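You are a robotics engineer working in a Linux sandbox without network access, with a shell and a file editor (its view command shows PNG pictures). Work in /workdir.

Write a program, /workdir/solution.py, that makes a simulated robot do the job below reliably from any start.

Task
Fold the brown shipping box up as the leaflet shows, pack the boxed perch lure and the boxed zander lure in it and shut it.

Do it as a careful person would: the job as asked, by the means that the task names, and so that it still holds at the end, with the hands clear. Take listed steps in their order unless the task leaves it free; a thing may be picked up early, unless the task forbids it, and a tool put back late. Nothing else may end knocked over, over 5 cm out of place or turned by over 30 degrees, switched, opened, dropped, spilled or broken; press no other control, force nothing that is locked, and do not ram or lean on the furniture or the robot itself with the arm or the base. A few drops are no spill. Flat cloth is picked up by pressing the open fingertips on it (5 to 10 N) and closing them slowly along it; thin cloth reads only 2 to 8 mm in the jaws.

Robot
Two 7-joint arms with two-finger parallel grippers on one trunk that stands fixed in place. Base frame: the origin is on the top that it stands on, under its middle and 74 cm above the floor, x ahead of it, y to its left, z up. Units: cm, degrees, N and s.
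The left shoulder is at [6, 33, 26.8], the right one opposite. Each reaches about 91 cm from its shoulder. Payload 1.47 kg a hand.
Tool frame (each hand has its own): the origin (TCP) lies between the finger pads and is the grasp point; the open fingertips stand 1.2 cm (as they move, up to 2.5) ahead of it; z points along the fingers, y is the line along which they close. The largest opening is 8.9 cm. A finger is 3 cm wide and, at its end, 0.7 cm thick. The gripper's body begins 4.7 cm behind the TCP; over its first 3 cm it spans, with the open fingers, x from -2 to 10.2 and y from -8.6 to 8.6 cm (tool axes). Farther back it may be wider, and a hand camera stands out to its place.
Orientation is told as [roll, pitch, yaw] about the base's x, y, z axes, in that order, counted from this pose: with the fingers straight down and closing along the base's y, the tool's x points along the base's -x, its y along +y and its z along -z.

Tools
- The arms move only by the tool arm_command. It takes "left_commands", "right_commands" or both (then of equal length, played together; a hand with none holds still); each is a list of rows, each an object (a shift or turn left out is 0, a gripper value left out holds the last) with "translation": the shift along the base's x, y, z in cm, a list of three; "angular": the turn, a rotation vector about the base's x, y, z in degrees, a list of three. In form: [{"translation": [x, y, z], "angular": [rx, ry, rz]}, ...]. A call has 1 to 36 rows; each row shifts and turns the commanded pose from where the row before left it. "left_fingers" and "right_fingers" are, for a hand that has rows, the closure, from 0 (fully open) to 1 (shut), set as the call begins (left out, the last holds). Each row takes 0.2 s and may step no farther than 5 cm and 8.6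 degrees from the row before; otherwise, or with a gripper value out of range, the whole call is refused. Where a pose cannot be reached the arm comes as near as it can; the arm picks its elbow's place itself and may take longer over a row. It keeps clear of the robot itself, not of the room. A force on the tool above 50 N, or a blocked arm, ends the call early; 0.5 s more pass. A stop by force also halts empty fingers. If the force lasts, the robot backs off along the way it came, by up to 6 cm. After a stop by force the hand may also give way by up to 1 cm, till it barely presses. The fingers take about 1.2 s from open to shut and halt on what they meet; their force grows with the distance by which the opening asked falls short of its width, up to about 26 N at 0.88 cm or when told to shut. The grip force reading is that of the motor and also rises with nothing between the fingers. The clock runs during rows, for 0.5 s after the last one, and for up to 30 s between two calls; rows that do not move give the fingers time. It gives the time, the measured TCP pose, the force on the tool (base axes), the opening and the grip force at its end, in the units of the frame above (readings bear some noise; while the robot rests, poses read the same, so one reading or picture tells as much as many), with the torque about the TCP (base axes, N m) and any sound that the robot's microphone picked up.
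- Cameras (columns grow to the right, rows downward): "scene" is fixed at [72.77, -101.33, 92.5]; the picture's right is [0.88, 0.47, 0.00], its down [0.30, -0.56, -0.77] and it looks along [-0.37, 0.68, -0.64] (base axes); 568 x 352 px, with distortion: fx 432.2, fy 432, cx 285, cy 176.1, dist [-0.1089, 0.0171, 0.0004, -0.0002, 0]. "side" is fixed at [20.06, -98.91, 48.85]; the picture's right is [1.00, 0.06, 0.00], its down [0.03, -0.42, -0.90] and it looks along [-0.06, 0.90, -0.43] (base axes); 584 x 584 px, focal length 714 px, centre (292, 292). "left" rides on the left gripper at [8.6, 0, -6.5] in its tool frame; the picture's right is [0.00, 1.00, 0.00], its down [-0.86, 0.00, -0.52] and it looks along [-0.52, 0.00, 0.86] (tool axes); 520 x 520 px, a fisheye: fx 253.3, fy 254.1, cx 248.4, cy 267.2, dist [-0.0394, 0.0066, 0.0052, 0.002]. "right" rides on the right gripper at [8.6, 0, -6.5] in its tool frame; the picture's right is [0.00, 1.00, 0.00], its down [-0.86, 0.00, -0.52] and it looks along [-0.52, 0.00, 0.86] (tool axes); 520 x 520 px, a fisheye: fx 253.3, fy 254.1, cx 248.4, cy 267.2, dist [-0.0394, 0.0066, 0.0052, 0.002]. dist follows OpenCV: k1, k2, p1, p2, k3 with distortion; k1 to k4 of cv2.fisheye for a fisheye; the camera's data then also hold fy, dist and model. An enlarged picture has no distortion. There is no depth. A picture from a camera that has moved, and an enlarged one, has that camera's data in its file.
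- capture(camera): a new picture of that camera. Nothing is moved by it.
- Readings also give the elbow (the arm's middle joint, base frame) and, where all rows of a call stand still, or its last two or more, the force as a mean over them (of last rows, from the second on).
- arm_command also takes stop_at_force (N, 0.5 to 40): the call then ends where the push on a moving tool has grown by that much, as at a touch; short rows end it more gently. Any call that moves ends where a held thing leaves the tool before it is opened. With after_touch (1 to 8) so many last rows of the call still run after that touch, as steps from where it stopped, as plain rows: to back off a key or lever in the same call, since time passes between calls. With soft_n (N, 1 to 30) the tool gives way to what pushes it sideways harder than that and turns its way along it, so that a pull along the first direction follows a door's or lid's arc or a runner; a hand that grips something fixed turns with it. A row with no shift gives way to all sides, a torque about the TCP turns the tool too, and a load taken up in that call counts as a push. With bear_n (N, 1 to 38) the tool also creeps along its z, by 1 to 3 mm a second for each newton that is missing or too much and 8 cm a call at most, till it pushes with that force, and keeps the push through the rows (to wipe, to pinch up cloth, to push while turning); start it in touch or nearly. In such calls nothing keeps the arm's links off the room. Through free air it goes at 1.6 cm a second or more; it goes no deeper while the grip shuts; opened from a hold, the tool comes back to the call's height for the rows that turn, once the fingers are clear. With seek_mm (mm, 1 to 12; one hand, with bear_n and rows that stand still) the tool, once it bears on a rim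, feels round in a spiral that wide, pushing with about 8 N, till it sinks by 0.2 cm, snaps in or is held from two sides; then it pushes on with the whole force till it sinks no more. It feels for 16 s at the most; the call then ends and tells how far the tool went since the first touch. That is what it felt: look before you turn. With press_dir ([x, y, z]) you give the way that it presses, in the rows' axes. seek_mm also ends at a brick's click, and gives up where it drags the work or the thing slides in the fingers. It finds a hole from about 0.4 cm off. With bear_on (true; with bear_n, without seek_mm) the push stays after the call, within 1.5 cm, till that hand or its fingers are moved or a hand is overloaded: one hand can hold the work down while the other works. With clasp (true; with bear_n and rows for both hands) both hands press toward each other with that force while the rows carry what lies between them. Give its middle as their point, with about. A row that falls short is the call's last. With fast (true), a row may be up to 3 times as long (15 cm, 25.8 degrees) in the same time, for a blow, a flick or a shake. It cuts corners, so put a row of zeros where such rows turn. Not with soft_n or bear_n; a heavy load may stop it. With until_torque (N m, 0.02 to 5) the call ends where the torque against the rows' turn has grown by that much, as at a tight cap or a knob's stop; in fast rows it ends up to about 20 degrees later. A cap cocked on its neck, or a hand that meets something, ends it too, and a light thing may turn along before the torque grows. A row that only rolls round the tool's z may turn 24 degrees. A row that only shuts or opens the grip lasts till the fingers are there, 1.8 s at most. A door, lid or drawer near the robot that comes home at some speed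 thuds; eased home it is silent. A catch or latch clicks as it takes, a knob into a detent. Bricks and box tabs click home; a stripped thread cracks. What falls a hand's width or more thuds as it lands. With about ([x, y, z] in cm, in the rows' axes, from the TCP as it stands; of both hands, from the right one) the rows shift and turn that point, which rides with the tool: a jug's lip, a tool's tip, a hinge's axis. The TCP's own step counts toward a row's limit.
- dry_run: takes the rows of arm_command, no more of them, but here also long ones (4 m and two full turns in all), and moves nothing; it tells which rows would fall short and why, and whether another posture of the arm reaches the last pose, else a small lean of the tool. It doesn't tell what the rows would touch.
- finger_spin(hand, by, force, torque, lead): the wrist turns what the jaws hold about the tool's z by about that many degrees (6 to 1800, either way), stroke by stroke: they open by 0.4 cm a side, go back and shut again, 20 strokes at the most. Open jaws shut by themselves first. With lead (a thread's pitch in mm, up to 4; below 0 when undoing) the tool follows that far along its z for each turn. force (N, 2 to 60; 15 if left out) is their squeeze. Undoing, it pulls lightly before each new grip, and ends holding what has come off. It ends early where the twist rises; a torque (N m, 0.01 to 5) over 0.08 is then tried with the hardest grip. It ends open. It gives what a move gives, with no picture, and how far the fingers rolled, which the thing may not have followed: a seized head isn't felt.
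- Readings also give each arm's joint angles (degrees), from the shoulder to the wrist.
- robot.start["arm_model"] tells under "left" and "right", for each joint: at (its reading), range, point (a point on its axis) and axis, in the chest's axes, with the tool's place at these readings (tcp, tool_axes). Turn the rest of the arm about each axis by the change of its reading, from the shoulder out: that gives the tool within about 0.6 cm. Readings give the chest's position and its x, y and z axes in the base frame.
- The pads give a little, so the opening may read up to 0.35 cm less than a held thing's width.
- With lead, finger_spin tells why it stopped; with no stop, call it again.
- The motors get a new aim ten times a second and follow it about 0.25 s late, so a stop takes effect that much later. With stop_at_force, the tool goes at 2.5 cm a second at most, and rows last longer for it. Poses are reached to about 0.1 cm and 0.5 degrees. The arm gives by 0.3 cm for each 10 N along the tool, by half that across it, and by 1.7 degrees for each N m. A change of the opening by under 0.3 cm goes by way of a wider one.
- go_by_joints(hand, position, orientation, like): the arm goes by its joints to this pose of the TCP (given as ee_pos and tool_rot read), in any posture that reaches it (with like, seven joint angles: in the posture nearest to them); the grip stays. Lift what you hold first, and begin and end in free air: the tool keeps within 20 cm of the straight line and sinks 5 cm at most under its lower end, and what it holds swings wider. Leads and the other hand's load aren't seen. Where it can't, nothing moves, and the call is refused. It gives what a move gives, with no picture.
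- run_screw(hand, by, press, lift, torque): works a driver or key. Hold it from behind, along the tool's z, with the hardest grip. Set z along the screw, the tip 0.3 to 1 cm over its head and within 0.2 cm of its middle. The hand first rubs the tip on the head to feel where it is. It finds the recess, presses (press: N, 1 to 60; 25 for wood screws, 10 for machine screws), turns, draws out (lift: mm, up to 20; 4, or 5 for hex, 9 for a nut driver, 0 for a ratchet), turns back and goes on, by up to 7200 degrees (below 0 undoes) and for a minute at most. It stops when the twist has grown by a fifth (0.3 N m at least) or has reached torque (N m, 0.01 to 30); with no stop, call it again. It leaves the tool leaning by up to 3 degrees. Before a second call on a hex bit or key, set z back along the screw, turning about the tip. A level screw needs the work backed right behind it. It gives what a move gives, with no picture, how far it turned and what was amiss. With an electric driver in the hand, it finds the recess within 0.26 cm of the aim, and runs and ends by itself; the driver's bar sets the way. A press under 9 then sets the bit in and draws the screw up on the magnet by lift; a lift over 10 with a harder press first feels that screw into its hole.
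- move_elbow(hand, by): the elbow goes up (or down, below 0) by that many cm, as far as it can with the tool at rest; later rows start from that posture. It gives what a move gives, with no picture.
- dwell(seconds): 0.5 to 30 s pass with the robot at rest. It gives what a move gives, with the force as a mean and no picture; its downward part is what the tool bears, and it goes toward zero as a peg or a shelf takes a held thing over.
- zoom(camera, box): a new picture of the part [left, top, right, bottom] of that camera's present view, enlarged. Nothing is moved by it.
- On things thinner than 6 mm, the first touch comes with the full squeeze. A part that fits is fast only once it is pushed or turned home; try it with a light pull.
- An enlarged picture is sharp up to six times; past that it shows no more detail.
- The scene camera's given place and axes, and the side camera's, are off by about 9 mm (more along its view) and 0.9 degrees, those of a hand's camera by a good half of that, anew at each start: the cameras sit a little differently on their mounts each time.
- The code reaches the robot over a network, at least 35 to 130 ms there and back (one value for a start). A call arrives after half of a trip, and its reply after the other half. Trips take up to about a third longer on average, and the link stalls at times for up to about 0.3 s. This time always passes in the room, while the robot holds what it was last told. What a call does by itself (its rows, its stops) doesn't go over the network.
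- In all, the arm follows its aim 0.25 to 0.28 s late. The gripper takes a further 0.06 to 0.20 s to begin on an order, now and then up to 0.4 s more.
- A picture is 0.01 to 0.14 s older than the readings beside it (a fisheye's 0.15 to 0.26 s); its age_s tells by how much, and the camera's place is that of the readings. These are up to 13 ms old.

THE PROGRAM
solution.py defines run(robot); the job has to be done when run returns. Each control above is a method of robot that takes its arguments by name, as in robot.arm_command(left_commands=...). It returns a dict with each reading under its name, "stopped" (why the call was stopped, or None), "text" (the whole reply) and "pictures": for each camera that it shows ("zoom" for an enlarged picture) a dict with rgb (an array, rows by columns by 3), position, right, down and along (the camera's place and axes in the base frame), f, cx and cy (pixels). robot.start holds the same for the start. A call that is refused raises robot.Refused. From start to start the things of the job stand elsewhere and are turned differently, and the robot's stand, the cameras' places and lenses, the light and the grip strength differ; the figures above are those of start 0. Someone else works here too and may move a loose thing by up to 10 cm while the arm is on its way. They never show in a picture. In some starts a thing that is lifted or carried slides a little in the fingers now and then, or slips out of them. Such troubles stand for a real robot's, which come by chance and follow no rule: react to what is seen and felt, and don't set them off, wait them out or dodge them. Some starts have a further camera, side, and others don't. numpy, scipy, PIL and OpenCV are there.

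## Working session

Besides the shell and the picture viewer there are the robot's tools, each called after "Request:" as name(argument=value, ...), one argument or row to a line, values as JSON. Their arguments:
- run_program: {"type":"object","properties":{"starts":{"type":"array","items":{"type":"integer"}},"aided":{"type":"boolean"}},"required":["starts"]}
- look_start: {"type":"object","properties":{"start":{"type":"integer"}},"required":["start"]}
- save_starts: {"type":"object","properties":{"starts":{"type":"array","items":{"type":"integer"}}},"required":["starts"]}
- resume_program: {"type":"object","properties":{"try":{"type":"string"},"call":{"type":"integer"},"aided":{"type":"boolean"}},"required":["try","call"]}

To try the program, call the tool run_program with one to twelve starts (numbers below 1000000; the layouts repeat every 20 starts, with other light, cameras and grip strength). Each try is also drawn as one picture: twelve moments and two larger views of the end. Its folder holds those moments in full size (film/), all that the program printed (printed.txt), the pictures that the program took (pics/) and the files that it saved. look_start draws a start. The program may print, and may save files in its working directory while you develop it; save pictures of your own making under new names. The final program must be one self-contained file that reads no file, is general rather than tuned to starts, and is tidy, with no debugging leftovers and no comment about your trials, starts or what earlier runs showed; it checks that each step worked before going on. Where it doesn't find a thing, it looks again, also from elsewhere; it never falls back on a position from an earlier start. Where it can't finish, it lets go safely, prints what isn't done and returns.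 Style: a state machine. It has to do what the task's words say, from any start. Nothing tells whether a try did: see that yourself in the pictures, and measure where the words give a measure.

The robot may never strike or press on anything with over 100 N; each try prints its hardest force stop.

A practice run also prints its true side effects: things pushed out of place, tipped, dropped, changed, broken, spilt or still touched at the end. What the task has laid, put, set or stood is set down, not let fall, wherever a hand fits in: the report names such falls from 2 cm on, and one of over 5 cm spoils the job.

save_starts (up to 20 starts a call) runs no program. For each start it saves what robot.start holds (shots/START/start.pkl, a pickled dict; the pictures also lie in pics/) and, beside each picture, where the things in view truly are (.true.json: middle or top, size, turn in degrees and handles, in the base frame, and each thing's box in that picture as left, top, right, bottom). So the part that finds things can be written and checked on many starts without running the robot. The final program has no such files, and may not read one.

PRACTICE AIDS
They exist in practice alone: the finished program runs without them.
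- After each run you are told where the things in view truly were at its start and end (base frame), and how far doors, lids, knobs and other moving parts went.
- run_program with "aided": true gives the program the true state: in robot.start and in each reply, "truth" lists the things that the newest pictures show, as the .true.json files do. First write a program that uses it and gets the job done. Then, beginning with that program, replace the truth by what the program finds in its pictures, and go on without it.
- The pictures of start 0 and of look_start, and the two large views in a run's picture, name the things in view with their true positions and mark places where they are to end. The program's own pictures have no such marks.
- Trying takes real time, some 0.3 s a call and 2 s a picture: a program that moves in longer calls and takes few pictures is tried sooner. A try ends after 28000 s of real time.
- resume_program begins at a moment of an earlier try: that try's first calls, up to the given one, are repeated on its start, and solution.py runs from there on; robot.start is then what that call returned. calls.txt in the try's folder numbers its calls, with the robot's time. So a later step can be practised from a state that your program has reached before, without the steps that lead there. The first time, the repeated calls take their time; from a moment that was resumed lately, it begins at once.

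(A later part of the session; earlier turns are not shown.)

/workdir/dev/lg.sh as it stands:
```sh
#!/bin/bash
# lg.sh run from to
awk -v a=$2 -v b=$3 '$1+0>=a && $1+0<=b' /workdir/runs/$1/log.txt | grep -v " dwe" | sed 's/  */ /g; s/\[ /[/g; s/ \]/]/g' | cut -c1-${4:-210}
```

Request:
run_program(
  starts=[25,33,36,34],
  aided=true,
)

```text
start 25: the program ran to its end; ended at 746 s after 368 calls; force stops 1, the hardest at 53 N; side effects: none; picture: runs/059_start25/film.png
truly, at the start (base frame, cm): brown shipping box middle [9.3, -15.2, 0.2], turned -4.0 degrees; boxed perch lure middle [10.5, -51.1, 1.9], turned -87.0 degrees; brown shipping box inside top [9.3, -15.0, 0.3], turned -4.0 degrees; boxed zander lure middle [19.1, -50.7, 1.9], turned -87.0 degrees; shipping box leaflet middle [52.6, -19.8, 13.3], turned -91.0 degrees; order board middle [18.3, -50.7, 0.6], turned -87.0 degrees; brown shipping box right back ear middle [22.3, -6.8, 0.2], turned to 0.0 degrees (shut 90.0, open 0.0); brown shipping box right lid wing middle [21.7, 3.3, 0.2], turned to 0.0 degrees (shut 90.0, open 0.0); brown shipping box right side middle [21.8, -16.0, 0.2], turned to -0.0 degrees (shut 90.0, open 0.0); boxed roach lure middle [27.7, -50.2, 1.9], turned -87.0 degrees; brown shipping box right front ear middle [21.1, -25.3, 0.2], turned to -0.0 degrees (shut 90.0, open 0.0)
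truly, at the end (base frame, cm): brown shipping box middle [28.2, -0.5, 0.2], turned 159.0 degrees; boxed perch lure middle [10.5, -51.1, 1.9], turned -87.0 degrees; brown shipping box inside top [28.1, -0.6, 0.3], turned 159.0 degrees; boxed zander lure middle [19.1, -50.7, 1.9], turned -87.0 degrees; brown shipping box right side middle [18.3, 3.4, 3.0], turned to 67.8 degrees (shut 90.0, open 0.0); brown shipping box right back ear middle [18.5, -3.8, 4.1], turned to 83.9 degrees (shut 90.0, open 0.0); brown shipping box right front ear middle [23.2, 8.3, 4.1], turned to 89.2 degrees (shut 90.0, open 0.0); brown shipping box inner wall middle [31.4, 7.9, 8.5], turned to 59.3 degrees (shut 90.0, open 0.0); brown shipping box wall top middle [31.9, 9.0, 5.6], turned to 0.2 degrees (shut 90.0, open 0.0); brown shipping box front wall middle [31.2, 7.3, 2.7], turned to 57.3 degrees (shut 90.0, open 0.0); brown shipping box back wall middle [24.6, -9.5, 0.2], turned to 0.0 degrees (shut 90.0, open 0.0); brown shipping box left back ear middle [32.6, -9.2, 3.8], turned to 85.5 degrees (shut 90.0, open 0.0); brown shipping box left front ear middle [37.3, 2.9, 3.8], turned to 88.3 degrees (shut 90.0, open 0.0); brown shipping box left side middle [37.6, -4.1, 3.1], turned to 76.2 degrees (shut 90.0, open 0.0); brown shipping box right lid wing middle [10.8, -14.3, 0.2], turned to 0.1 degrees (shut 90.0, open 0.0); brown shipping box lid middle [21.3, -18.1, 0.2], turned to -0.0 degrees (shut 90.0, open 0.0)
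truly, parts that move: brown shipping box right back ear turns from 90 (shut) to 0 (open) degrees: 0 at the start, -27.9 to 147 on the way, 83.9 at the end; brown shipping box right lid wing turns from 90 (shut) to 0 (open) degrees: 0 at the start, 0 to 0.1 on the way, 0.1 at the end; brown shipping box right side turns from 90 (shut) to 0 (open) degrees: -0 at the start, -0 to 147.2 on the way, 67.8 at the end; brown shipping box right front ear turns from 90 (shut) to 0 (open) degrees: -0 at the start, -27.9 to 151.8 on the way, 89.2 at the end; brown shipping box lid flap turns from 90 (shut) to 0 (open) degrees: -0 at the start, -0 to -0 on the way, 0 at the end; brown shipping box lid turns from 90 (shut) to 0 (open) degrees: -0 at the start, -0.4 to 0.1 on the way, -0 at the end; brown shipping box back wall turns from 90 (shut) to 0 (open) degrees: -0 at the start, -0.2 to 10.4 on the way, 0 at the end; brown shipping box front wall turns from 90 (shut) to 0 (open) degrees: -0 at the start, -0.1 to 90.8 on the way, 57.3 at the end
289 Setback: a hand met something on its way down.
295 Not done yet: fold the front wall.
311 Setback: stopped in row 18 (left hand): the force on the tool passed its limit at 53 N (the readings are from after the stop); the
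317     measure fw 73/58 wt 36/0 iw 33/59 lead 26 OFF
317     measure fw 53/58 wt 36/0 iw 28/59 lead 69 OFF
317 Not done yet: fold the front wall.
329 Setback: the box has moved.
335     measure fw 52/58 wt 36/0 iw 24/59 lead 21 OFF
335 Not done yet: fold the front wall.
345 Setback: a hand met something on its way down.
359 Setback: a hand met something on its way down.
365 Cannot go on: dev limit.
365 Not done: fold the front wall; crease the right wing; crease the left wing; crease the flap; raise the back wall; pack the perch l

start 33: the program ran to its end; ended at 1319 s after 672 calls; force stops 0; side effects: none; picture: runs/059_start33/film.png
truly, at the start (base frame, cm): brown shipping box middle [12.2, -18.0, 0.2], turned 14.0 degrees; boxed perch lure middle [16.0, -50.7, 1.9], turned 101.0 degrees; brown shipping box inside top [12.1, -17.8, 0.3], turned 14.0 degrees; boxed zander lure middle [7.6, -52.4, 1.9], turned 101.0 degrees; shipping box leaflet middle [51.2, -25.3, 13.3], turned -91.0 degrees; boxed roach lure middle [-0.9, -54.0, 1.9], turned 101.0 degrees; brown shipping box right back ear middle [22.0, -6.1, 0.2], turned to 0.0 degrees (shut 90.0, open 0.0); brown shipping box right side middle [24.3, -15.1, 0.2], turned to -0.0 degrees (shut 90.0, open 0.0); order board middle [8.3, -52.2, 0.6], turned 101.0 degrees; brown shipping box right lid wing middle [18.4, 3.3, 0.2], turned to 0.0 degrees (shut 90.0, open 0.0); brown shipping box right front ear middle [26.4, -24.1, 0.2], turned to -0.0 degrees (shut 90.0, open 0.0); brown shipping box back wall middle [9.8, -8.6, 0.2], turned to -0.0 degrees (shut 90.0, open 0.0); brown shipping box lid middle [7.7, 0.4, 0.2], turned to -0.0 degrees (shut 90.0, open 0.0); brown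 shipping box front wall middle [14.5, -27.5, 0.2], turned to -0.0 degrees (shut 90.0, open 0.0); brown shipping box inner wall middle [16.1, -34.0, 0.2], turned to 0.0 degrees (shut 90.0, open 0.0)
truly, at the end (base frame, cm): brown shipping box middle [27.0, -9.0, 0.2], turned -173.0 degrees; brown shipping box inside top [27.0, -9.1, 0.3], turned -173.0 degrees; boxed zander lure middle [27.5, -12.4, 1.3], turned -173.0 degrees; brown shipping box wall top middle [26.1, -2.7, 6.3], turned to 81.8 degrees (shut 90.0, open 0.0); brown shipping box lid middle [27.0, -9.7, 6.3], turned to 91.4 degrees (shut 90.0, open 0.0); brown shipping box lid flap middle [26.3, -3.5, 3.8], turned to 88.4 degrees (shut 90.0, open 0.0); brown shipping box inner wall middle [26.2, -3.0, 3.3], turned to 97.4 degrees (shut 90.0, open 0.0); brown shipping box front wall middle [26.1, -2.3, 3.2], turned to 89.6 degrees (shut 90.0, open 0.0); brown shipping box left front ear middle [32.5, -1.9, 3.2], turned to 89.6 degrees (shut 90.0, open 0.0); brown shipping box back wall middle [27.8, -15.7, 3.2], turned to 87.9 degrees (shut 90.0, open 0.0); brown shipping box right front ear middle [19.7, -3.5, 3.2], turned to 89.6 degrees (shut 90.0, open 0.0); brown shipping box left back ear middle [34.1, -14.4, 3.2], turned to 89.5 degrees (shut 90.0, open 0.0); brown shipping box right back ear middle [21.3, -16.1, 3.2], turned to 89.5 degrees (shut 90.0, open 0.0); brown shipping box left lid wing middle [35.9, -8.2, 4.1], turned to 90.1 degrees (shut 90.0, open 0.0); brown shipping box right lid wing middle [18.2, -10.5, 4.1], turned to 91.0 degrees (shut 90.0, open 0.0); brown shipping box left side middle [36.3, -7.8, 3.2], turned to 90.2 degrees (shut 90.0, open 0.0)
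truly, parts that move: brown shipping box right back ear turns from 90 (shut) to 0 (open) degrees: 0 at the start, -38.8 to 152.1 on the way, 89.5 at the end; brown shipping box right side turns from 90 (shut) to 0 (open) degrees: -0 at the start, -0 to 149.7 on the way, 89.8 at the end; brown shipping box right lid wing turns from 90 (shut) to 0 (open) degrees: 0 at the start, 0 to 158.2 on the way, 91 at the end; brown shipping box right front ear turns from 90 (shut) to 0 (open) degrees: -0 at the start, -38.8 to 153.4 on the way, 89.6 at the end; brown shipping box back wall turns from 90 (shut) to 0 (open) degrees: -0 at the start, -1.2 to 90.4 on the way, 87.9 at the end; brown shipping box lid turns from 90 (shut) to 0 (open) degrees: -0 at the start, -6.4 to 91.5 on the way, 91.4 at the end; brown shipping box front wall turns from 90 (shut) to 0 (open) degrees: -0 at the start, -0.1 to 90.5 on the way, 89.6 at the end; brown shipping box inner wall turns from 90 (shut) to 0 (open) degrees: 0 at the start, 0 to 109.4 on the way, 97.4 at the end
187 Setback: the right arm cannot go there.
194 Setback: the left arm cannot go there.
584 Setback: the zander is not to be seen.
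669 The box is folded, packed and shut.

start 36: the program ran to its end; ended at 1226 s after 648 calls; force stops 0; side effects: none; picture: runs/059_start36/film.png
truly, at the start (base frame, cm): brown shipping box middle [16.7, -14.1, 0.2], turned -20.0 degrees; boxed perch lure middle [8.6, -69.3, 1.9], turned -14.0 degrees; brown shipping box inside top [16.7, -14.0, 0.3], turned -20.0 degrees; boxed zander lure middle [10.6, -61.0, 1.9], turned -14.0 degrees; shipping box leaflet middle [51.6, -13.6, 13.3], turned -86.0 degrees; brown shipping box right lid wing middle [33.9, 0.1, 0.2], turned to 0.0 degrees (shut 90.0, open 0.0); order board middle [10.5, -61.7, 0.6], turned -14.0 degrees; boxed roach lure middle [12.7, -52.6, 1.9], turned -14.0 degrees; brown shipping box right back ear middle [31.6, -9.8, 0.2], turned to 0.0 degrees (shut 90.0, open 0.0); brown shipping box lid middle [23.3, 3.6, 0.2], turned to -0.0 degrees (shut 90.0, open 0.0); brown shipping box lid flap middle [26.3, 11.8, 0.2], turned to -0.0 degrees (shut 90.0, open 0.0); brown shipping box right side middle [28.4, -18.4, 0.2], turned to -0.0 degrees (shut 90.0, open 0.0); brown shipping box back wall middle [20.1, -5.0, 0.2], turned to -0.0 degrees (shut 90.0, open 0.0); brown shipping box right front ear middle [25.1, -27.1, 0.2], turned to -0.0 degrees (shut 90.0, open 0.0); brown shipping box left lid wing middle [12.9, 7.8, 0.2], turned to 0.0 degrees (shut 90.0, open 0.0); brown shipping box inner wall middle [11.0, -29.5, 0.2], turned to 0.0 degrees (shut 90.0, open 0.0)
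truly, at the end (base frame, cm): brown shipping box middle [26.9, -15.0, 0.2], turned 179.0 degrees; boxed perch lure middle [27.0, -13.3, 1.3], turned 179.0 degrees; brown shipping box inside top [26.9, -15.1, 0.3], turned 179.0 degrees; boxed zander lure middle [26.8, -18.5, 1.3], turned 179.0 degrees; boxed roach lure middle [12.7, -52.6, 1.9], turned -14.0 degrees; order board middle [10.5, -61.7, 0.6], turned -14.0 degrees; brown shipping box right lid wing middle [17.8, -29.9, 9.9], turned to 92.3 degrees (shut 90.0, open 0.0); brown shipping box lid flap middle [26.6, -34.8, 14.0], turned to 78.1 degrees (shut 90.0, open 0.0); brown shipping box lid middle [26.6, -31.1, 7.9], turned to -2.5 degrees (shut 90.0, open 0.0); brown shipping box left lid wing middle [35.6, -30.1, 9.9], turned to 89.7 degrees (shut 90.0, open 0.0); brown shipping box right back ear middle [20.3, -21.4, 3.2], turned to 86.3 degrees (shut 90.0, open 0.0); brown shipping box back wall middle [26.8, -24.0, 2.1], turned to 40.5 degrees (shut 90.0, open 0.0); brown shipping box right side middle [17.5, -14.8, 3.2], turned to 89.9 degrees (shut 90.0, open 0.0); brown shipping box left back ear middle [33.3, -21.6, 3.2], turned to 86.5 degrees (shut 90.0, open 0.0)
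truly, parts that move: brown shipping box right lid wing turns from 90 (shut) to 0 (open) degrees: 0 at the start, 0 to 159.9 on the way, 92.3 at the end; brown shipping box right back ear turns from 90 (shut) to 0 (open) degrees: 0 at the start, -36.4 to 149.1 on the way, 86.3 at the end; brown shipping box lid turns from 90 (shut) to 0 (open) degrees: -0 at the start, -6.9 to 3.8 on the way, -2.5 at the end; brown shipping box lid flap turns from 90 (shut) to 0 (open) degrees: -0 at the start, -0 to 136.7 on the way, 78.1 at the end; brown shipping box right side turns from 90 (shut) to 0 (open) degrees: -0 at the start, -0 to 149.2 on the way, 89.9 at the end; brown shipping box back wall turns from 90 (shut) to 0 (open) degrees: -0 at the start, -0.3 to 90.4 on the way, 40.5 at the end; brown shipping box right front ear turns from 90 (shut) to 0 (open) degrees: -0 at the start, -36.4 to 151.3 on the way, 89.6 at the end; brown shipping box left lid wing turns from 90 (shut) to 0 (open) degrees: 0 at the start, 0 to 157.7 on the way, 89.7 at the end
183 Setback: the left arm ran into something.
384 Setback: the right arm cannot go there.
389 Not done yet: crease the left wing.
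564 Setback: the zander has moved.
596 Setback: the zander has moved.
623 Setback: the zander is not to be seen.
630 Setback: the right arm cannot go there.
641 Setback: the right arm cannot go there.
645 Cannot go on: dev limit.
645 Not done: pack the zander lure; shut the lid.

start 34: the program ran to its end; ended at 1269 s after 640 calls; force stops 0; side effects: none; picture: runs/059_start34/film.png
truly, at the start (base frame, cm): brown shipping box middle [18.2, 15.4, 0.2], turned 146.0 degrees; boxed perch lure middle [-0.3, 49.3, 1.9], turned -89.0 degrees; brown shipping box inside top [18.1, 15.2, 0.3], turned 146.0 degrees; boxed zander lure middle [8.3, 49.5, 1.9], turned -89.0 degrees; order board middle [7.5, 49.5, 0.6], turned -89.0 degrees; boxed roach lure middle [16.9, 49.7, 1.9], turned -89.0 degrees; brown shipping box left side middle [28.5, 8.4, 0.2], turned to -0.0 degrees (shut 90.0, open 0.0); brown shipping box left front ear middle [33.7, 16.1, 0.2], turned to -0.0 degrees (shut 90.0, open 0.0); brown shipping box left back ear middle [23.3, 0.8, 0.2], turned to 0.0 degrees (shut 90.0, open 0.0); brown shipping box front wall middle [23.6, 23.5, 0.2], turned to -0.0 degrees (shut 90.0, open 0.0); brown shipping box wall top middle [25.5, 26.3, 0.2], turned to 0.0 degrees (shut 90.0, open 0.0); brown shipping box left lid wing middle [16.7, -6.8, 0.2], turned to 0.0 degrees (shut 90.0, open 0.0); brown shipping box inner wall middle [27.3, 29.0, 0.2], turned to 0.0 degrees (shut 90.0, open 0.0); brown shipping box back wall middle [12.7, 7.3, 0.2], turned to -0.0 degrees (shut 90.0, open 0.0)
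truly, at the end (base frame, cm): brown shipping box middle [26.9, 5.8, 0.2], turned -4.0 degrees; boxed perch lure middle [26.9, 3.9, 1.3], turned -4.0 degrees; brown shipping box inside top [26.9, 6.0, 0.3], turned -4.0 degrees; boxed zander lure middle [27.3, 9.4, 1.3], turned -4.0 degrees; brown shipping box wall top middle [26.4, -0.5, 6.3], turned to 82.3 degrees (shut 90.0, open 0.0); brown shipping box lid middle [26.9, 6.5, 6.3], turned to 91.3 degrees (shut 90.0, open 0.0); brown shipping box lid flap middle [26.5, 0.3, 3.8], turned to 88.4 degrees (shut 90.0, open 0.0); brown shipping box inner wall middle [26.4, -0.2, 3.3], turned to 96.9 degrees (shut 90.0, open 0.0); brown shipping box front wall middle [26.4, -0.9, 3.2], turned to 89.6 degrees (shut 90.0, open 0.0); brown shipping box right front ear middle [32.9, -1.0, 3.2], turned to 89.6 degrees (shut 90.0, open 0.0); brown shipping box back wall middle [27.4, 12.5, 3.2], turned to 87.9 degrees (shut 90.0, open 0.0); brown shipping box left front ear middle [20.0, -0.1, 3.2], turned to 89.6 degrees (shut 90.0, open 0.0); brown shipping box right back ear middle [33.8, 11.6, 3.2], turned to 89.5 degrees (shut 90.0, open 0.0); brown shipping box left back ear middle [20.9, 12.6, 3.2], turned to 89.5 degrees (shut 90.0, open 0.0); brown shipping box right lid wing middle [35.8, 5.5, 4.1], turned to 90.4 degrees (shut 90.0, open 0.0); brown shipping box left lid wing middle [18.1, 6.8, 4.1], turned to 92.0 degrees (shut 90.0, open 0.0)
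truly, parts that move: brown shipping box left side turns from 90 (shut) to 0 (open) degrees: -0 at the start, -0 to 150 on the way, 90 at the end; brown shipping box left front ear turns from 90 (shut) to 0 (open) degrees: -0 at the start, -39.9 to 151.7 on the way, 89.6 at the end; brown shipping box left back ear turns from 90 (shut) to 0 (open) degrees: 0 at the start, -39.8 to 151.7 on the way, 89.5 at the end; brown shipping box front wall turns from 90 (shut) to 0 (open) degrees: -0 at the start, -0.1 to 90.4 on the way, 89.6 at the end; brown shipping box wall top turns from 90 (shut) to 0 (open) degrees: 0 at the start, 0 to 98.1 on the way, 82.3 at the end; brown shipping box left lid wing turns from 90 (shut) to 0 (open) degrees: 0 at the start, 0 to 159.8 on the way, 92 at the end; brown shipping box inner wall turns from 90 (shut) to 0 (open) degrees: 0 at the start, 0 to 109.5 on the way, 96.9 at the end; brown shipping box back wall turns from 90 (shut) to 0 (open) degrees: -0 at the start, -0.2 to 90.4 on the way, 87.9 at the end
553 Setback: the left arm cannot go there.
559 Setback: the left arm cannot go there.
637 The box is folded, packed and shut.
```

```bash
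cd /workdir/dev; n=$(grep -m1 "PLAY fold_front" ../runs/059_start25/log.txt | awk '{print $1}'); ./lg.sh 059_start25 $n 318 190 | grep -v -E " go_|track"
```

```text
258 535 look28 [30. 5.9 156.] lbe=85 lfe=86 ls=87 rbe=84 rfe=87 rs=85 
258 535 PLAY fold_front fold the front wall [2] left .. at [30. 5.8 516.3] score 5.9 cpu 49
259 539 arm l* tip[1.9 -16.8 36.] F[-0.5 -0.6 0.5] o0.0 r* tip[9.5 -0.2 13.9] F[0.5 0.6 0.1] o0.0 
265 545 look29 [30. 5.9 156.] lbe=85 lfe=86 ls=87 rbe=84 rfe=87 rs=85 
266 546 arm l* tip[1. -22.4 10.] F[-0.1 -0.7 -0.4] o0.0 r* tip[-3.2 5.8 12.] F[1.7 -0.1 -0.1] o0.0 
267 551 arm stop_at_force=6 r* tip[-1.6 3.5 1.] F[0.2 -0. 1.] o0.0 
268 553 arm stop_at_force=2 r* tip[-1.5 3.2 0.6] F[0.9 0. 0.4] o0.0 (touch)
269 555 arm bear_n=34 r* tip[-1.5 3.2 0.5] F[3.6 10.4 34.5] o0.0 
271 556 look30 [30.1 6. 156.] lbe=85 lfe=86 ls=87 rbe=84 rfe=87 rs=85 
272 560 arm stop_at_force=6 l* tip[1. -21.9 0.6] F[0.2 -0.7 0.2] o0.0 r tip[-1.5 3.1 0.5] F[3.9 8.8 33.] o0.0 
273 563 arm stop_at_force=2 l* tip[0.9 -21.8 0.] F[-0.2 0.5 0.2] o0.0 r tip[-1.5 3. 0.5] F[3.4 8.7 32.7] o0.0 (touch)
274 565 arm l* tip[0.9 -21.1 0.] F[-0.8 -8.8 -0.3] o0.0 r tip[-1.5 3. 0.5] F[3.9 8.4 30.8] o0.0 
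275 566 arm l* tip[0.9 -21.1 0.1] F[1.5 -11.4 0.8] o0.0 r tip[-1.5 3. 0.5] F[3.2 8.5 32.3] o0.0 
276 574 arm l* tip[1. -16.7 9.2] F[-1.2 -3.4 2.5] o0.0 r tip[-1.5 3. 0.5] F[2.7 8.6 31.9] o0.0 
277 576 arm l* tip[1. -15.5 10.2] F[0. -2.8 1.9] o0.0 r tip[-1.5 3. 0.5] F[3.6 7. 32.1] o0.0 
278 579 arm l* tip[0.9 -8.4 10.] F[-1.6 -0.7 1.7] o0.0 r tip[-1.6 3. 0.5] F[2.9 8.6 32.] o0.0 
279 587 arm l* tip[0.8 -0.8 4.4] F[-0.6 0.5 3.6] o0.0 r tip[-1.6 3. 0.5] F[3.2 8.2 33.7] o0.0 
280 589 arm l* tip[0.9 -1.4 2.1] F[-0.8 2.4 1.6] o0.0 r tip[-1.6 3. 0.6] F[3.2 6.9 33.] o0.0 
281 591 arm l* tip[0.9 -1.8 0.9] F[0.5 1.5 0.4] o0.0 r tip[-1.6 2.9 0.6] F[3.2 7.5 33.5] o0.0 
282 597 arm l* tip[0.8 -4.4 1.5] F[-0. 18.7 2.9] o0.0 r tip[-1.7 1.9 0.6] F[3.4 -6.2 32.5] o0.0 
283 601 arm l* tip[0.8 -5.6 1.7] F[0.5 18.8 1.1] o0.0 r tip[-1.7 1.8 0.6] F[1.8 -10.3 32.5] o0.0 
284 605 arm l* tip[1. -4.1 1.6] F[0.7 0.9 -1.1] o0.0 r tip[-1.7 1.8 0.6] F[1.1 -7.5 32.9] o0.0 
285 608 arm l* tip[1.1 -6.7 9.5] F[-1.3 0.4 0.5] o0.0 r tip[-1.7 1.8 0.6] F[2.5 -8.4 33.] o0.0 
286 610 arm bear_n=5 r* tip[-1.6 2.9 0.6] F[-1.1 -2.5 6.2] o0.0 
287 611 arm r* tip[-3.2 6. 11.7] F[-0.7 0.1 0.6] o0.0 
288 614 arm l* tip[1.2 -6.3 9.9] F[0.6 1. -0.9] o6.5 
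289 617 arm stop_at_force=6 l* tip[1.2 -6.4 5.9] F[-0. 0.1 -0.7] o6.5 (touch)
289 617 Setback: a hand met something on its way down.
291 620 arm l* tip[1.2 -6.4 15.] F[-0.3 0.4 0.1] o6.5 
292 621 arm r* tip[-3.2 6. 14.8] F[-0.1 -0.3 0.2] o0.0 
295 622 look31 [30.2 5.5 154.] fw=43 iw=59 lbe=85 lfe=86 ls=88 rbe=84 rfe=82 rs=85 wt=56 
295 622 measure fw 41/43 wt 60/56 iw 56/59 lead 64
295 622 Not done yet: fold the front wall.
295 622 PLAY fold_front fold the front wall [2] left .. at [30.2 5.4 513.7] score 7.2 cpu 53
296 629 arm l* tip[1.8 -6.6 14.6] F[0.4 -0.5 -0.1] o0.0 
302 633 look32 [30.2 5.5 154.] fw=43 iw=59 lbe=85 lfe=86 ls=88 rbe=84 rfe=82 rs=85 wt=56 
303 634 arm l* tip[0.9 -22.5 10.] F[0. 0.1 0.4] o0.0 r* tip[-3.2 5.7 11.9] F[0.6 -1. 0.] o0.0 
304 639 arm stop_at_force=6 r* tip[-1.5 3.5 1.2] F[-0.3 -0.3 -0.2] o0.0 
305 640 arm stop_at_force=2 r* tip[-1.5 3.3 0.7] F[0.1 0. 1.4] o0.0 (touch)
306 643 arm bear_n=34 r* tip[-1.5 3.2 0.6] F[4.2 9.7 34.7] o0.0 
308 644 look33 [30.2 5.6 154.] fw=43 iw=59 lbe=85 lfe=86 ls=88 rbe=84 rfe=82 rs=85 wt=56 
309 649 arm stop_at_force=6 l* tip[1. -15.2 2.] F[0.6 -0.3 -0.1] o0.0 r tip[-1.6 3.1 0.6] F[3. 8.8 32.9] o0.0 
310 657 arm l* tip[0.6 -7.6 6.3] F[-1.2 -10.9 -1.7] o0.0 r tip[-1.6 3.1 0.9] F[2.3 11.3 33.4] o0.0 
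311 661 arm l* tip[0.9 -4.6 6.] F[0.4 -0.9 0.2] o0.0 stops so far: 1, the hardest at 53 N stopped in row 18 (left hand): the force on the tool passed its limit at 53 N (the readings are from
311 661 Setback: stopped in row 18 (left hand): the force on the tool passed its limit at 53 N (the readings are from after the stop); the commanded pose is now the measured one.
313 664 arm l* tip[0.7 -4.8 14.7] F[-1. -0.3 0.] o0.0 
314 667 arm r* tip[-1.7 4.2 14.9] F[1. 0. 0.2] o0.0 
317 668 look34 [27.6 -0.4 159.] fw=58 iw=59 lbe=85 lfe=88 ls=70 rbe=84 rfe=89 rs=68 
317 668 LOST box true quality -0.10 182
317 668 measure fw 73/58 wt 36/0 iw 33/59 lead 26 OFF
317 668 measure fw 53/58 wt 36/0 iw 28/59 lead 69 OFF
317 668 Not done yet: fold the front wall.
317 668 PLAY fold_front fold the front wall [2] left .. at [27.6 -0.6 158.7] score 7.0 cpu 61
```

```bash
cd /workdir/dev; ./lg.sh 059_start36 176 190 330 | grep -v -E "track|look"; echo; ./lg.sh 059_start36 378 385 330| grep -v -E "track|look"; echo; ./lg.sh 059_start36 550 645 250 | grep -v -E " arm "
```

```text
176 371 arm bear_n=5 l* tip[-3.1 -10.6 0.6] F[2.4 1.5 6.9] o0.0 
177 372 arm l* tip[-2.6 -13.5 12.] F[-0.2 0.2 0.9] o0.0 
180 373 measure lbe 92/87 lead 21
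180 373 PLAY slide_box left !. at [23.9 6.2 528.2] score 2.4 cpu 36
181 382 go_ l* tip[2.2 -3.4 28.7] F[0. -0.2 -0.7] o0.0 q[60 -44 18 145 -22 79 120] dq1 
182 384 go_ l* tip[5.8 18.3 18.5] F[-0.4 -0.2 -0.4] o0.0 q[86 -16 -7 143 0 36 117] dq17 the right upper arm leant on something, up to 20 N stops so far: 1 stopped (right hand): the arm was blocked; the commanded pose is now the measured one 
183 386 go_ l* tip[2.2 -3.3 28.7] F[0.2 0.7 0.7] o0.0 q[60 -44 18 145 -22 78 120] dq1 
183 386 Setback: the left arm ran into something.
185 388 arm r* tip[-13.9 -0. 14.5] F[-0.1 0.1 -0.1] o0.0 
188 389 PLAY slide_box left .. at [24. 6.2 528.3] score 5.6 cpu 40
189 396 go_ r* tip[-45.3 -0.7 50.9] F[0. -0.1 0.3] o0.0 q[35 3 -11 99 -76 11 42] dq1 
190 398 go_ r* tip[-16.4 25.4 36.] F[0.5 1. 0.4] o0.0 q[-2 -33 15 120 8 92 38] dq0 

379 792 PLAY crease crease the left wing [4] left !! at [24.3 -18.3 349.4] score 0.7 cpu 75
380 796 arm l* tip[0. -5.9 14.1] F[-0.3 0.1 0.1] o0.0 r* tip[8.3 -13.4 52.] F[1.1 -0.1 -0.9] o0.0 
381 799 go_ l* tip[4.5 1. 9.2] F[0.9 -0.2 0.1] o0.0 q[117 38 -70 130 -72 -37 4] dq4 
382 801 go_ l* tip[-17.3 20.8 10.1] F[-0.5 -0.4 1.2] o0.0 q[154 65 -112 157 -105 -79 -19] dq2 
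383 802 go_ r* tip[20.9 -17.2 58.6] F[0.2 -0.2 -0.7] o0.0 q[-22 -28 19 88 -15 93 59] dq1 
384 802 go_by_joints REFUSED it found no way there; nothing moved position=[59.2, -10.7, 61.5] orientation=[97.5, 72.7, -93.6] like=[-44.6, -31.1, 55.5, 107.8, -68.8, 17.9, 76.4]
384 802 Setback: the right arm cannot go there.

557 1096 look64 [27. -8.9 180.] bw=41 flap=78 fw=90 iw=96 lbe=86 lfe=90 ls=90 lw=90 lid=-2 rbe=86 rfe=90 rs=90 rw=92 wt=84 
557 1096 track box moved [0.1 -0. 0.2] error [0.1 -0.1 -0.5] -0.0 quality 0.91 308 
557 1096 PLAY pick_case pack the zander lure [] left .. at [24.7 4.9 -0.1] score 5.8 cpu 104
558 1107 go_ l* tip[-0. -0. 9.4] F[0.3 0.2 0.3] o3.6 q[54 -16 2 153 1 43 56] dq3 
559 1108 go_ r* tip[19.2 -36.9 33.9] F[0.3 -0.1 -0.6] o8.9 q[-67 -35 49 114 26 91 41] dq1 
564 1111 look65 [27. -8.9 180.] bw=41 flap=78 fw=90 iw=96 lbe=86 lfe=90 ls=90 lw=90 lid=-2 rbe=86 rfe=90 rs=90 rw=92 wt=84 p[27.1, -7.2, 1.3]179 z[27.0, -12.4, 1.3]179
564 1111 track zander moved [2.3 -17.5 -0.] error [0. -0.2 0.9] 0.1 quality 0.93 80 
564 1111 Setback: the zander has moved.
569 1115 look66 [27. -8.9 180.] bw=41 flap=78 fw=90 iw=96 lbe=86 lfe=90 ls=90 lw=90 lid=-2 rbe=86 rfe=90 rs=90 rw=92 wt=84 p[27.1, -7.2, 1.3]179 z[27.0, -12.4, 1.3]179
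569 1115 track box moved [-0. -0. -0.] error [0.1 -0.1 -0.5] -0.0 quality 0.96 274 
570 1118 go_ l* tip[2.6 -19.6 20.5] F[0.2 0.7 -0.2] o6.8 q[61 10 6 105 -1 65 -13] dq6 
574 1121 look67 [27. -8.9 180.] bw=41 flap=78 fw=90 iw=96 lbe=86 lfe=90 ls=90 lw=90 lid=-2 rbe=86 rfe=90 rs=90 rw=92 wt=84 p[27.1, -7.2, 1.3]179 z[27.0, -12.4, 1.3]179
574 1121 track zander moved [-7. 11.7 -1.2] error [-7. 11.5 -0.3] 0.1 quality 0.54 31 BIG
574 1121 PLAY slide_box left .. at [27.1 -9. 539.5] score 6.8 cpu 108
576 1127 go_ l* tip[9.4 0.1 12.1] F[0.1 -0.5 -0.8] o3.6 q[64 0 11 132 0 48 -16] dq11 
577 1129 go_ r* tip[-8. 12.9 37.2] F[0.5 -0.5 0.5] o8.9 q[-1 -33 15 120 8 92 38] dq0 
581 1130 look68 [27. -8.9 180.] bw=41 flap=78 fw=90 iw=96 lbe=86 lfe=90 ls=90 lw=90 lid=-2 rbe=86 rfe=90 rs=90 rw=92 wt=84 
581 1130 track box moved [0. 0.1 0.] error [0.1 0. -0.5] -0.0 quality 0.93 304 
590 1144 look69 [26.9 -15. 179.] bw=40 flap=78 fw=90 iw=96 lbe=86 lfe=90 ls=90 lw=90 lid=-2 rbe=86 rfe=90 rs=90 rw=92 wt=84 
590 1144 track box moved [0. 0. -0.3] error [0.1 0. 0.1] -0.0 quality 0.95 303 
590 1144 PLAY pick_case pack the zander lure [] left .. at [20. -0.9 -1.3] score 6.8 cpu 117
591 1156 go_ l* tip[-4.5 0. 9.5] F[0.1 0.3 0.8] o3.6 q[34 -18 41 150 16 45 61] dq0 
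596 1159 look70 [26.9 -15. 179.] bw=40 flap=78 fw=90 iw=96 lbe=86 lfe=90 ls=90 lw=90 lid=-2 rbe=86 rfe=90 rs=90 rw=92 wt=84 p[27.0, -13.3, 1.3]179 z[26.8, -18.5, 1.3]179
596 1159 track zander moved [7. -18.1 -3.3] error [0.2 -0.5 -3.6] 0.1 quality 0.74 84 BIG
596 1159 Setback: the zander has moved.
601 1164 look71 [26.9 -15. 179.] bw=40 flap=78 fw=90 iw=96 lbe=86 lfe=90 ls=90 lw=90 lid=-2 rbe=86 rfe=90 rs=90 rw=92 wt=84 p[27.0, -13.3, 1.3]179 z[26.8, -18.5, 1.3]179
601 1164 track box moved [-0. -0.1 0.1] error [0.1 -0.1 0.1] -0.0 quality 0.91 243 
602 1166 go_ r* tip[9.3 -18.3 21.3] F[-0.1 -0. 0.] o8.9 q[4 -46 22 152 16 73 29] dq1 
603 1168 go_ l* tip[14.5 23.3 36.2] F[0.8 0.1 0.2] o6.8 q[-1 -33 15 120 8 92 38] dq0 
607 1171 look72 [26.9 -15. 179.] bw=40 flap=78 fw=90 iw=96 lbe=86 lfe=90 ls=90 lw=90 lid=-2 rbe=86 rfe=90 rs=90 rw=92 wt=84 p[27.0, -13.3, 1.3]179 z[26.8, -18.5, 1.3]179
607 1171 LOST zander true quality 0.14 84
608 1174 go_ r* tip[8.5 -16.2 21.3] F[-0.2 -0.3 -0.3] o8.9 q[22 -42 12 152 8 70 -28] dq1 
611 1175 look73 [26.9 -15. 179.] bw=40 flap=78 fw=90 iw=96 lbe=86 lfe=90 ls=90 lw=90 lid=-2 rbe=86 rfe=90 rs=90 rw=92 wt=84 p[27.0, -13.3, 1.3]179 z[26.8, -18.5, 1.3]179
611 1175 LOST zander true quality 0.01 86
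612 1178 go_ r* tip[8.6 -15.6 20.9] F[-0.2 -0.7 0.2] o8.9 q[7 -44 25 151 18 71 70] dq0 
615 1180 look74 [26.9 -15. 179.] bw=40 flap=78 fw=90 iw=96 lbe=86 lfe=90 ls=90 lw=90 lid=-2 rbe=86 rfe=90 rs=90 rw=92 wt=84 p[27.0, -13.3, 1.3]179 z[26.8, -18.5, 1.3]179
615 1180 LOST zander true quality -0.08 80
615 1180 LOST zander true quality -0.08 80
615 1180 track zander moved [1. 16.9 36.] error [-15.7 -26.5 22.7] 0.1 quality 0.50 23 BIG
615 1180 PLAY pick_case pack the zander lure [] right !. at [11.1 -45. 201.7] score 4.8 cpu 136
617 1199 go_ r* tip[-22.8 23.5 10.3] F[0.9 -1.1 0.7] o6.8 q[10 -12 -56 154 -68 7 42] dq3 
618 1201 go_ r* tip[-6.6 19.4 5.2] F[-0.1 -0.1 -0.7] o6.8 q[15 5 -99 156 -109 -25 26] dq2 
619 1202 go_ r* tip[4.7 -0. 10.3] F[1. 0.4 0.4] o6.8 q[14 20 -138 158 -153 -56 12] dq5 
623 1204 look75 [26.9 -15. 179.] bw=40 flap=78 fw=90 iw=96 lbe=86 lfe=90 ls=90 lw=90 lid=-2 rbe=86 rfe=90 rs=90 rw=92 wt=84 p[27.0, -13.3, 1.3]179 z[26.8, -18.5, 1.3]179
623 1204 LOST zander true quality 0.84 39
623 1204 Setback: the zander is not to be seen.
628 1208 look76 [26.9 -15. 179.] bw=40 flap=78 fw=90 iw=96 lbe=86 lfe=90 ls=90 lw=90 lid=-2 rbe=86 rfe=90 rs=90 rw=92 wt=84 p[27.0, -13.3, 1.3]179 z[26.8, -18.5, 1.3]179
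628 1208 track box moved [0.1 -0.1 -0.4] error [0.2 -0.2 -0.2] -0.0 quality 0.93 210 
629 1211 go_ r* tip[30.5 15.7 36.9] F[-0.7 -0.2 1.1] o6.8 q[41 57 -150 159 -66 15 21] dq1 
630 1211 go_by_joints REFUSED it found no way there; nothing moved position=[9.6, -46.4, 22.8] orientation=[0.0, 0.0, 41.7] like=[68.1, 84.3, -160.0, 163.8, 20.2, 99.6, 31.9]
634 1214 look77 [26.9 -15. 179.] bw=40 flap=78 fw=90 iw=96 lbe=86 lfe=90 ls=90 lw=90 lid=-2 rbe=86 rfe=90 rs=90 rw=92 wt=84 p[27.0, -13.3, 1.3]179 z[26.8, -18.5, 1.3]179
634 1214 track box moved [-0.1 -0.1 -0.2] error [0.1 -0.3 -0.5] -0.0 quality 0.95 154 
635 1216 go_ r* tip[-0.1 1.9 20.5] F[-0.8 -1. 0.] o6.8 q[71 84 -156 163 24 99 -34] dq1 
639 1220 look78 [26.9 -15. 179.] bw=40 flap=78 fw=90 iw=96 lbe=86 lfe=90 ls=90 lw=90 lid=-2 rbe=86 rfe=90 rs=90 rw=92 wt=84 p[27.0, -13.3, 1.3]179 z[26.8, -18.5, 1.3]179
639 1220 LOST zander true quality 0.73 38
640 1222 go_ r* tip[4.9 5.2 15.4] F[0.6 0.4 0.9] o8.9 q[32 48 -121 148 26 94 -2] dq1 
641 1222 go_by_joints REFUSED it found no way there; nothing moved position=[13.5, -39.4, 13.1] orientation=[61.4, -43.3, 17.4] like=[-3.0, 0.9, -75.2, 153.5, 14.3, 95.3, 48.8]
645 1225 look79 [26.9 -15. 179.] bw=40 flap=78 fw=90 iw=96 lbe=86 lfe=90 ls=90 lw=90 lid=-2 rbe=86 rfe=90 rs=90 rw=92 wt=84 p[27.0, -13.3, 1.3]179 z[26.8, -18.5, 1.3]179
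645 1225 track box moved [-0.2 -0.1 0.2] error [-0.1 -0.3 -0.3] -0.0 quality 0.96 196 
645 1225 Cannot go on: dev limit.
645 1225 Not done: pack the zander lure; shut the lid.
```

```bash
cd /workdir/dev; ./lg.sh 059_start36 530 557 200 | grep -v -E " go_"; cat looks.py; sed -n '180,184p' ../runs/059_start36/calls.txt | cut -c1-300; ./lg.sh 059_start33 570 600 200 | grep -v -E " arm "
```

```text
530 1058 arm r* tip[0. 3.4 1.7] F[-0.3 0.6 0.4] o5.6 
531 1060 arm r* tip[0. 4.2 4.7] F[0.2 0.7 0.1] o5.6 
532 1062 arm r* tip[0.2 3.1 14.8] F[0.2 0.5 1.] o5.6 
535 1063 look61 [27. -3.1 -180.] bw=41 flap=78 fw=90 iw=96 lbe=87 lfe=90 ls=90 lw=90 lid=-2 rbe=86 rfe=90 rs=90 rw=92 wt=84 p[27.1, -1.4, 1.3]180 z[27.0, -6.7, 1.3]-180
535 1063 LOST zander true quality 0.16 96
538 1071 arm r* tip[-8.8 25.8 27.3] F[-0.2 0. -0.5] o8.9 
541 1072 look62 [27. -3.1 -180.] bw=41 flap=78 fw=90 iw=96 lbe=87 lfe=90 ls=90 lw=90 lid=-2 rbe=86 rfe=90 rs=90 rw=92 wt=84 p[27.1, -1.4, 1.3]180 z[27.0, -6.7, 1.3]-180
541 1072 track zander moved [-2.2 11.2 0.2] error [-2.3 11.6 -0.1] 0.1 quality 0.76 51 BIG
541 1072 PLAY slide_box left .. at [27.2 -3.2 540.] score 7.8 cpu 95
542 1077 arm l* tip[1.9 4.1 20.3] F[0.6 -0.8 0.3] o3.5 
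548 1082 look63 [27. -3.1 -180.] bw=41 flap=78 fw=90 iw=96 lbe=87 lfe=90 ls=90 lw=90 lid=-2 rbe=86 rfe=90 rs=90 rw=92 wt=84 
548 1082 track box moved [-0. 0. -0.] error [0.2 -0.1 0.] -0.0 quality 0.92 298 
549 1083 arm l* tip[9.5 -0.1 12.1] F[-0. -0.1 0.7] o3.5 
550 1087 arm stop_at_force=6 l* tip[9.4 -0.1 3.1] F[0.7 -0.1 0.5] o3.5 
551 1090 arm l* tip[9.4 -0.1 3.1] F[1. 0.4 0.3] o0.3 
552 1091 arm l* tip[9.6 5.6 3.1] F[-0. -1.5 0.3] o0.3 
553 1093 arm l* tip[9.6 5.6 3.1] F[0.2 0.5 0.2] o3.6 
554 1095 arm l* tip[9.5 5.7 14.3] F[0.2 -0.1 -0.1] o3.6 
557 1096 look64 [27. -8.9 180.] bw=41 flap=78 fw=90 iw=96 lbe=86 lfe=90 ls=90 lw=90 lid=-2 rbe=86 rfe=90 rs=90 rw=92 wt=84 
557 1096 track box moved [0.1 -0. 0.2] error [0.1 -0.1 -0.5] -0.0 quality 0.91 308 
557 1096 PLAY pick_case pack the zander lure [] left .. at [24.7 4.9 -0.1] score 5.8 cpu 104
import os; os.environ['OMP_NUM_THREADS']=os.environ['OPENBLAS_NUM_THREADS']='1'
from offline import *
import re
np.set_printoptions(precision=1,suppress=True,linewidth=200)
class Rb:
    def __init__(s,r): s.start=r
def load(d,n):
    L=pickle.load(open(f'/workdir/runs/{d}/look{n:03d}.pkl','rb')); hands=Hands(Rb(L['reading'])); eyes=Eyes(hands)
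    eyes.certainty=np.eye(12)*100; eyes.errors=dict(L['errors']); eyes.table_colour=L['colour']
    P=[Picture({**s,'rgb':cv2.imdecode(s['rgb'],1)},h,hands,eyes) for h,s in L['shots']]
    T=L['truth']; t=T['brown shipping box']; true=Thing('box',BLANK,vec(*t['centre'][:2],t['yaw']),angles={k:v['now'] for k,v in T.items() if 'now' in v})
    believed=L['box'] and Thing('box',BLANK,L['box'][0],angles=L['box'][1])
    return eyes,P,true,believed,L
def inspections(pat):
    for f in sorted(glob.glob(f'/workdir/runs/{pat}/log.txt')):
        lines=open(f).read().split('\n')
        for a,b in zip(lines,lines[1:]):
            if ' measure ' in b and ' look' in a: yield f.split('/')[-2],int(re.search(r'look(\d+)',a)[1]),b.split('measure')[1]
def sheet(ims,fn='/workdir/tmp/a.png',cols=2):
    while len(ims)%cols: ims.append(ims[0]*0)
    cv2.imwrite(fn,np.vstack([np.hstack(ims[i:i+cols]) for i in range(0,len(ims),cols)]))
if __name__=='__main__':
    for d,n,m in inspections('05[34]*'):
        v=re.findall(r'(-?\d+)/(-?\d+)',m)
        if any(abs(int(a)-int(b))>7 for a,b in v): print(d,n,m)
180 373.5 s capture
181 382.4 s go_by_joints
182 384.2 s go_by_joints
183 385.8 s go_by_joints
184 386.9 s dwell
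570 1139 go_ r* tip[22.2 51.5 21.1] F[1. -0.4 0.] o5.6 q[-108 -60 19 158 17 81 -51] dq5 
574 1142 look66 [24. 0.1 -172.] bw=41 flap=77 fw=90 iw=98 lbe=87 lfe=90 ls=90 lw=90 rbe=88 rfe=90 rs=90 rw=92 wt=81 p[23.9, 1.9, 1.3]8 z[7.6, -52.4, 1.9]101
574 1142 track zander moved [-0. 0.1 0.3] error [0.1 0. 0.] 0.0 quality 0.70 48 
574 1142 PLAY pick_case pack the zander lure [] right !. at [7.7 -52.4 101.] score 4.5 cpu 100
576 1148 go_ r* tip[5.5 25.9 49.9] F[-0.2 0.4 -0.2] o6.8 q[-128 -70 9 149 -49 55 -39] dq3 
577 1150 go_ r* tip[16.5 17.9 75.] F[-1.3 0.2 0.4] o6.8 q[-149 -82 2 141 -110 28 -33] dq5 
578 1152 go_ r* tip[-9.4 22.8 47.4] F[-1. -0.2 -0.4] o6.8 q[-144 -64 14 149 -134 -4 60] dq7 
579 1155 go_ r* tip[-3.5 13.1 18.] F[0.2 -0.1 0.3] o6.8 q[-140 -48 30 156 -165 -34 157] dq6 
580 1156 go_ r* tip[0. -0. 10.] F[0.2 0.3 0.1] o6.8 q[-152 -30 50 153 -151 -51 134] dq1 
584 1157 look67 [24. 0.1 -172.] bw=41 flap=77 fw=90 iw=98 lbe=87 lfe=90 ls=90 lw=90 rbe=88 rfe=90 rs=90 rw=92 wt=81 p[23.9, 1.9, 1.3]8 z[7.6, -52.4, 1.9]101
584 1157 LOST zander true quality 0.26 48
584 1157 Setback: the zander is not to be seen.
589 1162 look68 [24. 0.1 -172.] bw=41 flap=77 fw=90 iw=98 lbe=87 lfe=90 ls=90 lw=90 rbe=88 rfe=90 rs=90 rw=92 wt=81 p[23.9, 1.9, 1.3]8 z[7.6, -52.4, 1.9]101
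589 1162 track box moved [0. 0. 0.5] error [0.1 -0.1 0.3] -0.0 quality 0.94 124 
590 1168 go_ r* tip[-2.3 -3.1 46.8] F[-0.8 -0.3 -0.3] o6.8 q[-10 -61 10 142 -60 116 50] dq185 
591 1171 go_ r* tip[-9.7 6.1 68.6] F[0.5 0.3 -0.2] o6.8 q[-86 -60 16 139 -96 60 9] dq52 
592 1174 go_ r* tip[0.3 -2. 20.5] F[0.6 1.1 -0.4] o6.8 q[-121 -72 28 158 26 91 -133] dq7 
596 1178 look69 [24. 0.1 -172.] bw=41 flap=77 fw=90 iw=98 lbe=87 lfe=90 ls=90 lw=90 rbe=88 rfe=90 rs=90 rw=92 wt=81 p[23.9, 1.9, 1.3]8 z[7.6, -52.4, 1.9]101
596 1178 track zander moved [-0. 0. 0.1] error [0.1 0. 0.1] -0.0 quality 0.67 48 
596 1178 PLAY pick_case pack the zander lure [] right !. at [7.7 -52.4 101.1] score 4.3 cpu 102
598 1183 go_ r* tip[-9.2 -11.2 21.2] F[0.1 0.3 0.1] o6.8 q[-51 -44 1 155 -16 62 -107] dq1 
599 1186 go_ r* tip[-3.3 -31.8 12.6] F[0.2 -0.5 0.4] o6.8 q[20 4 -86 160 -90 -49 -116] dq2 
600 1188 go_ r* tip[0. -0. 10.] F[0.4 0.6 0.8] o6.8 q[6 52 -120 157 -132 -65 -73] dq2 
```

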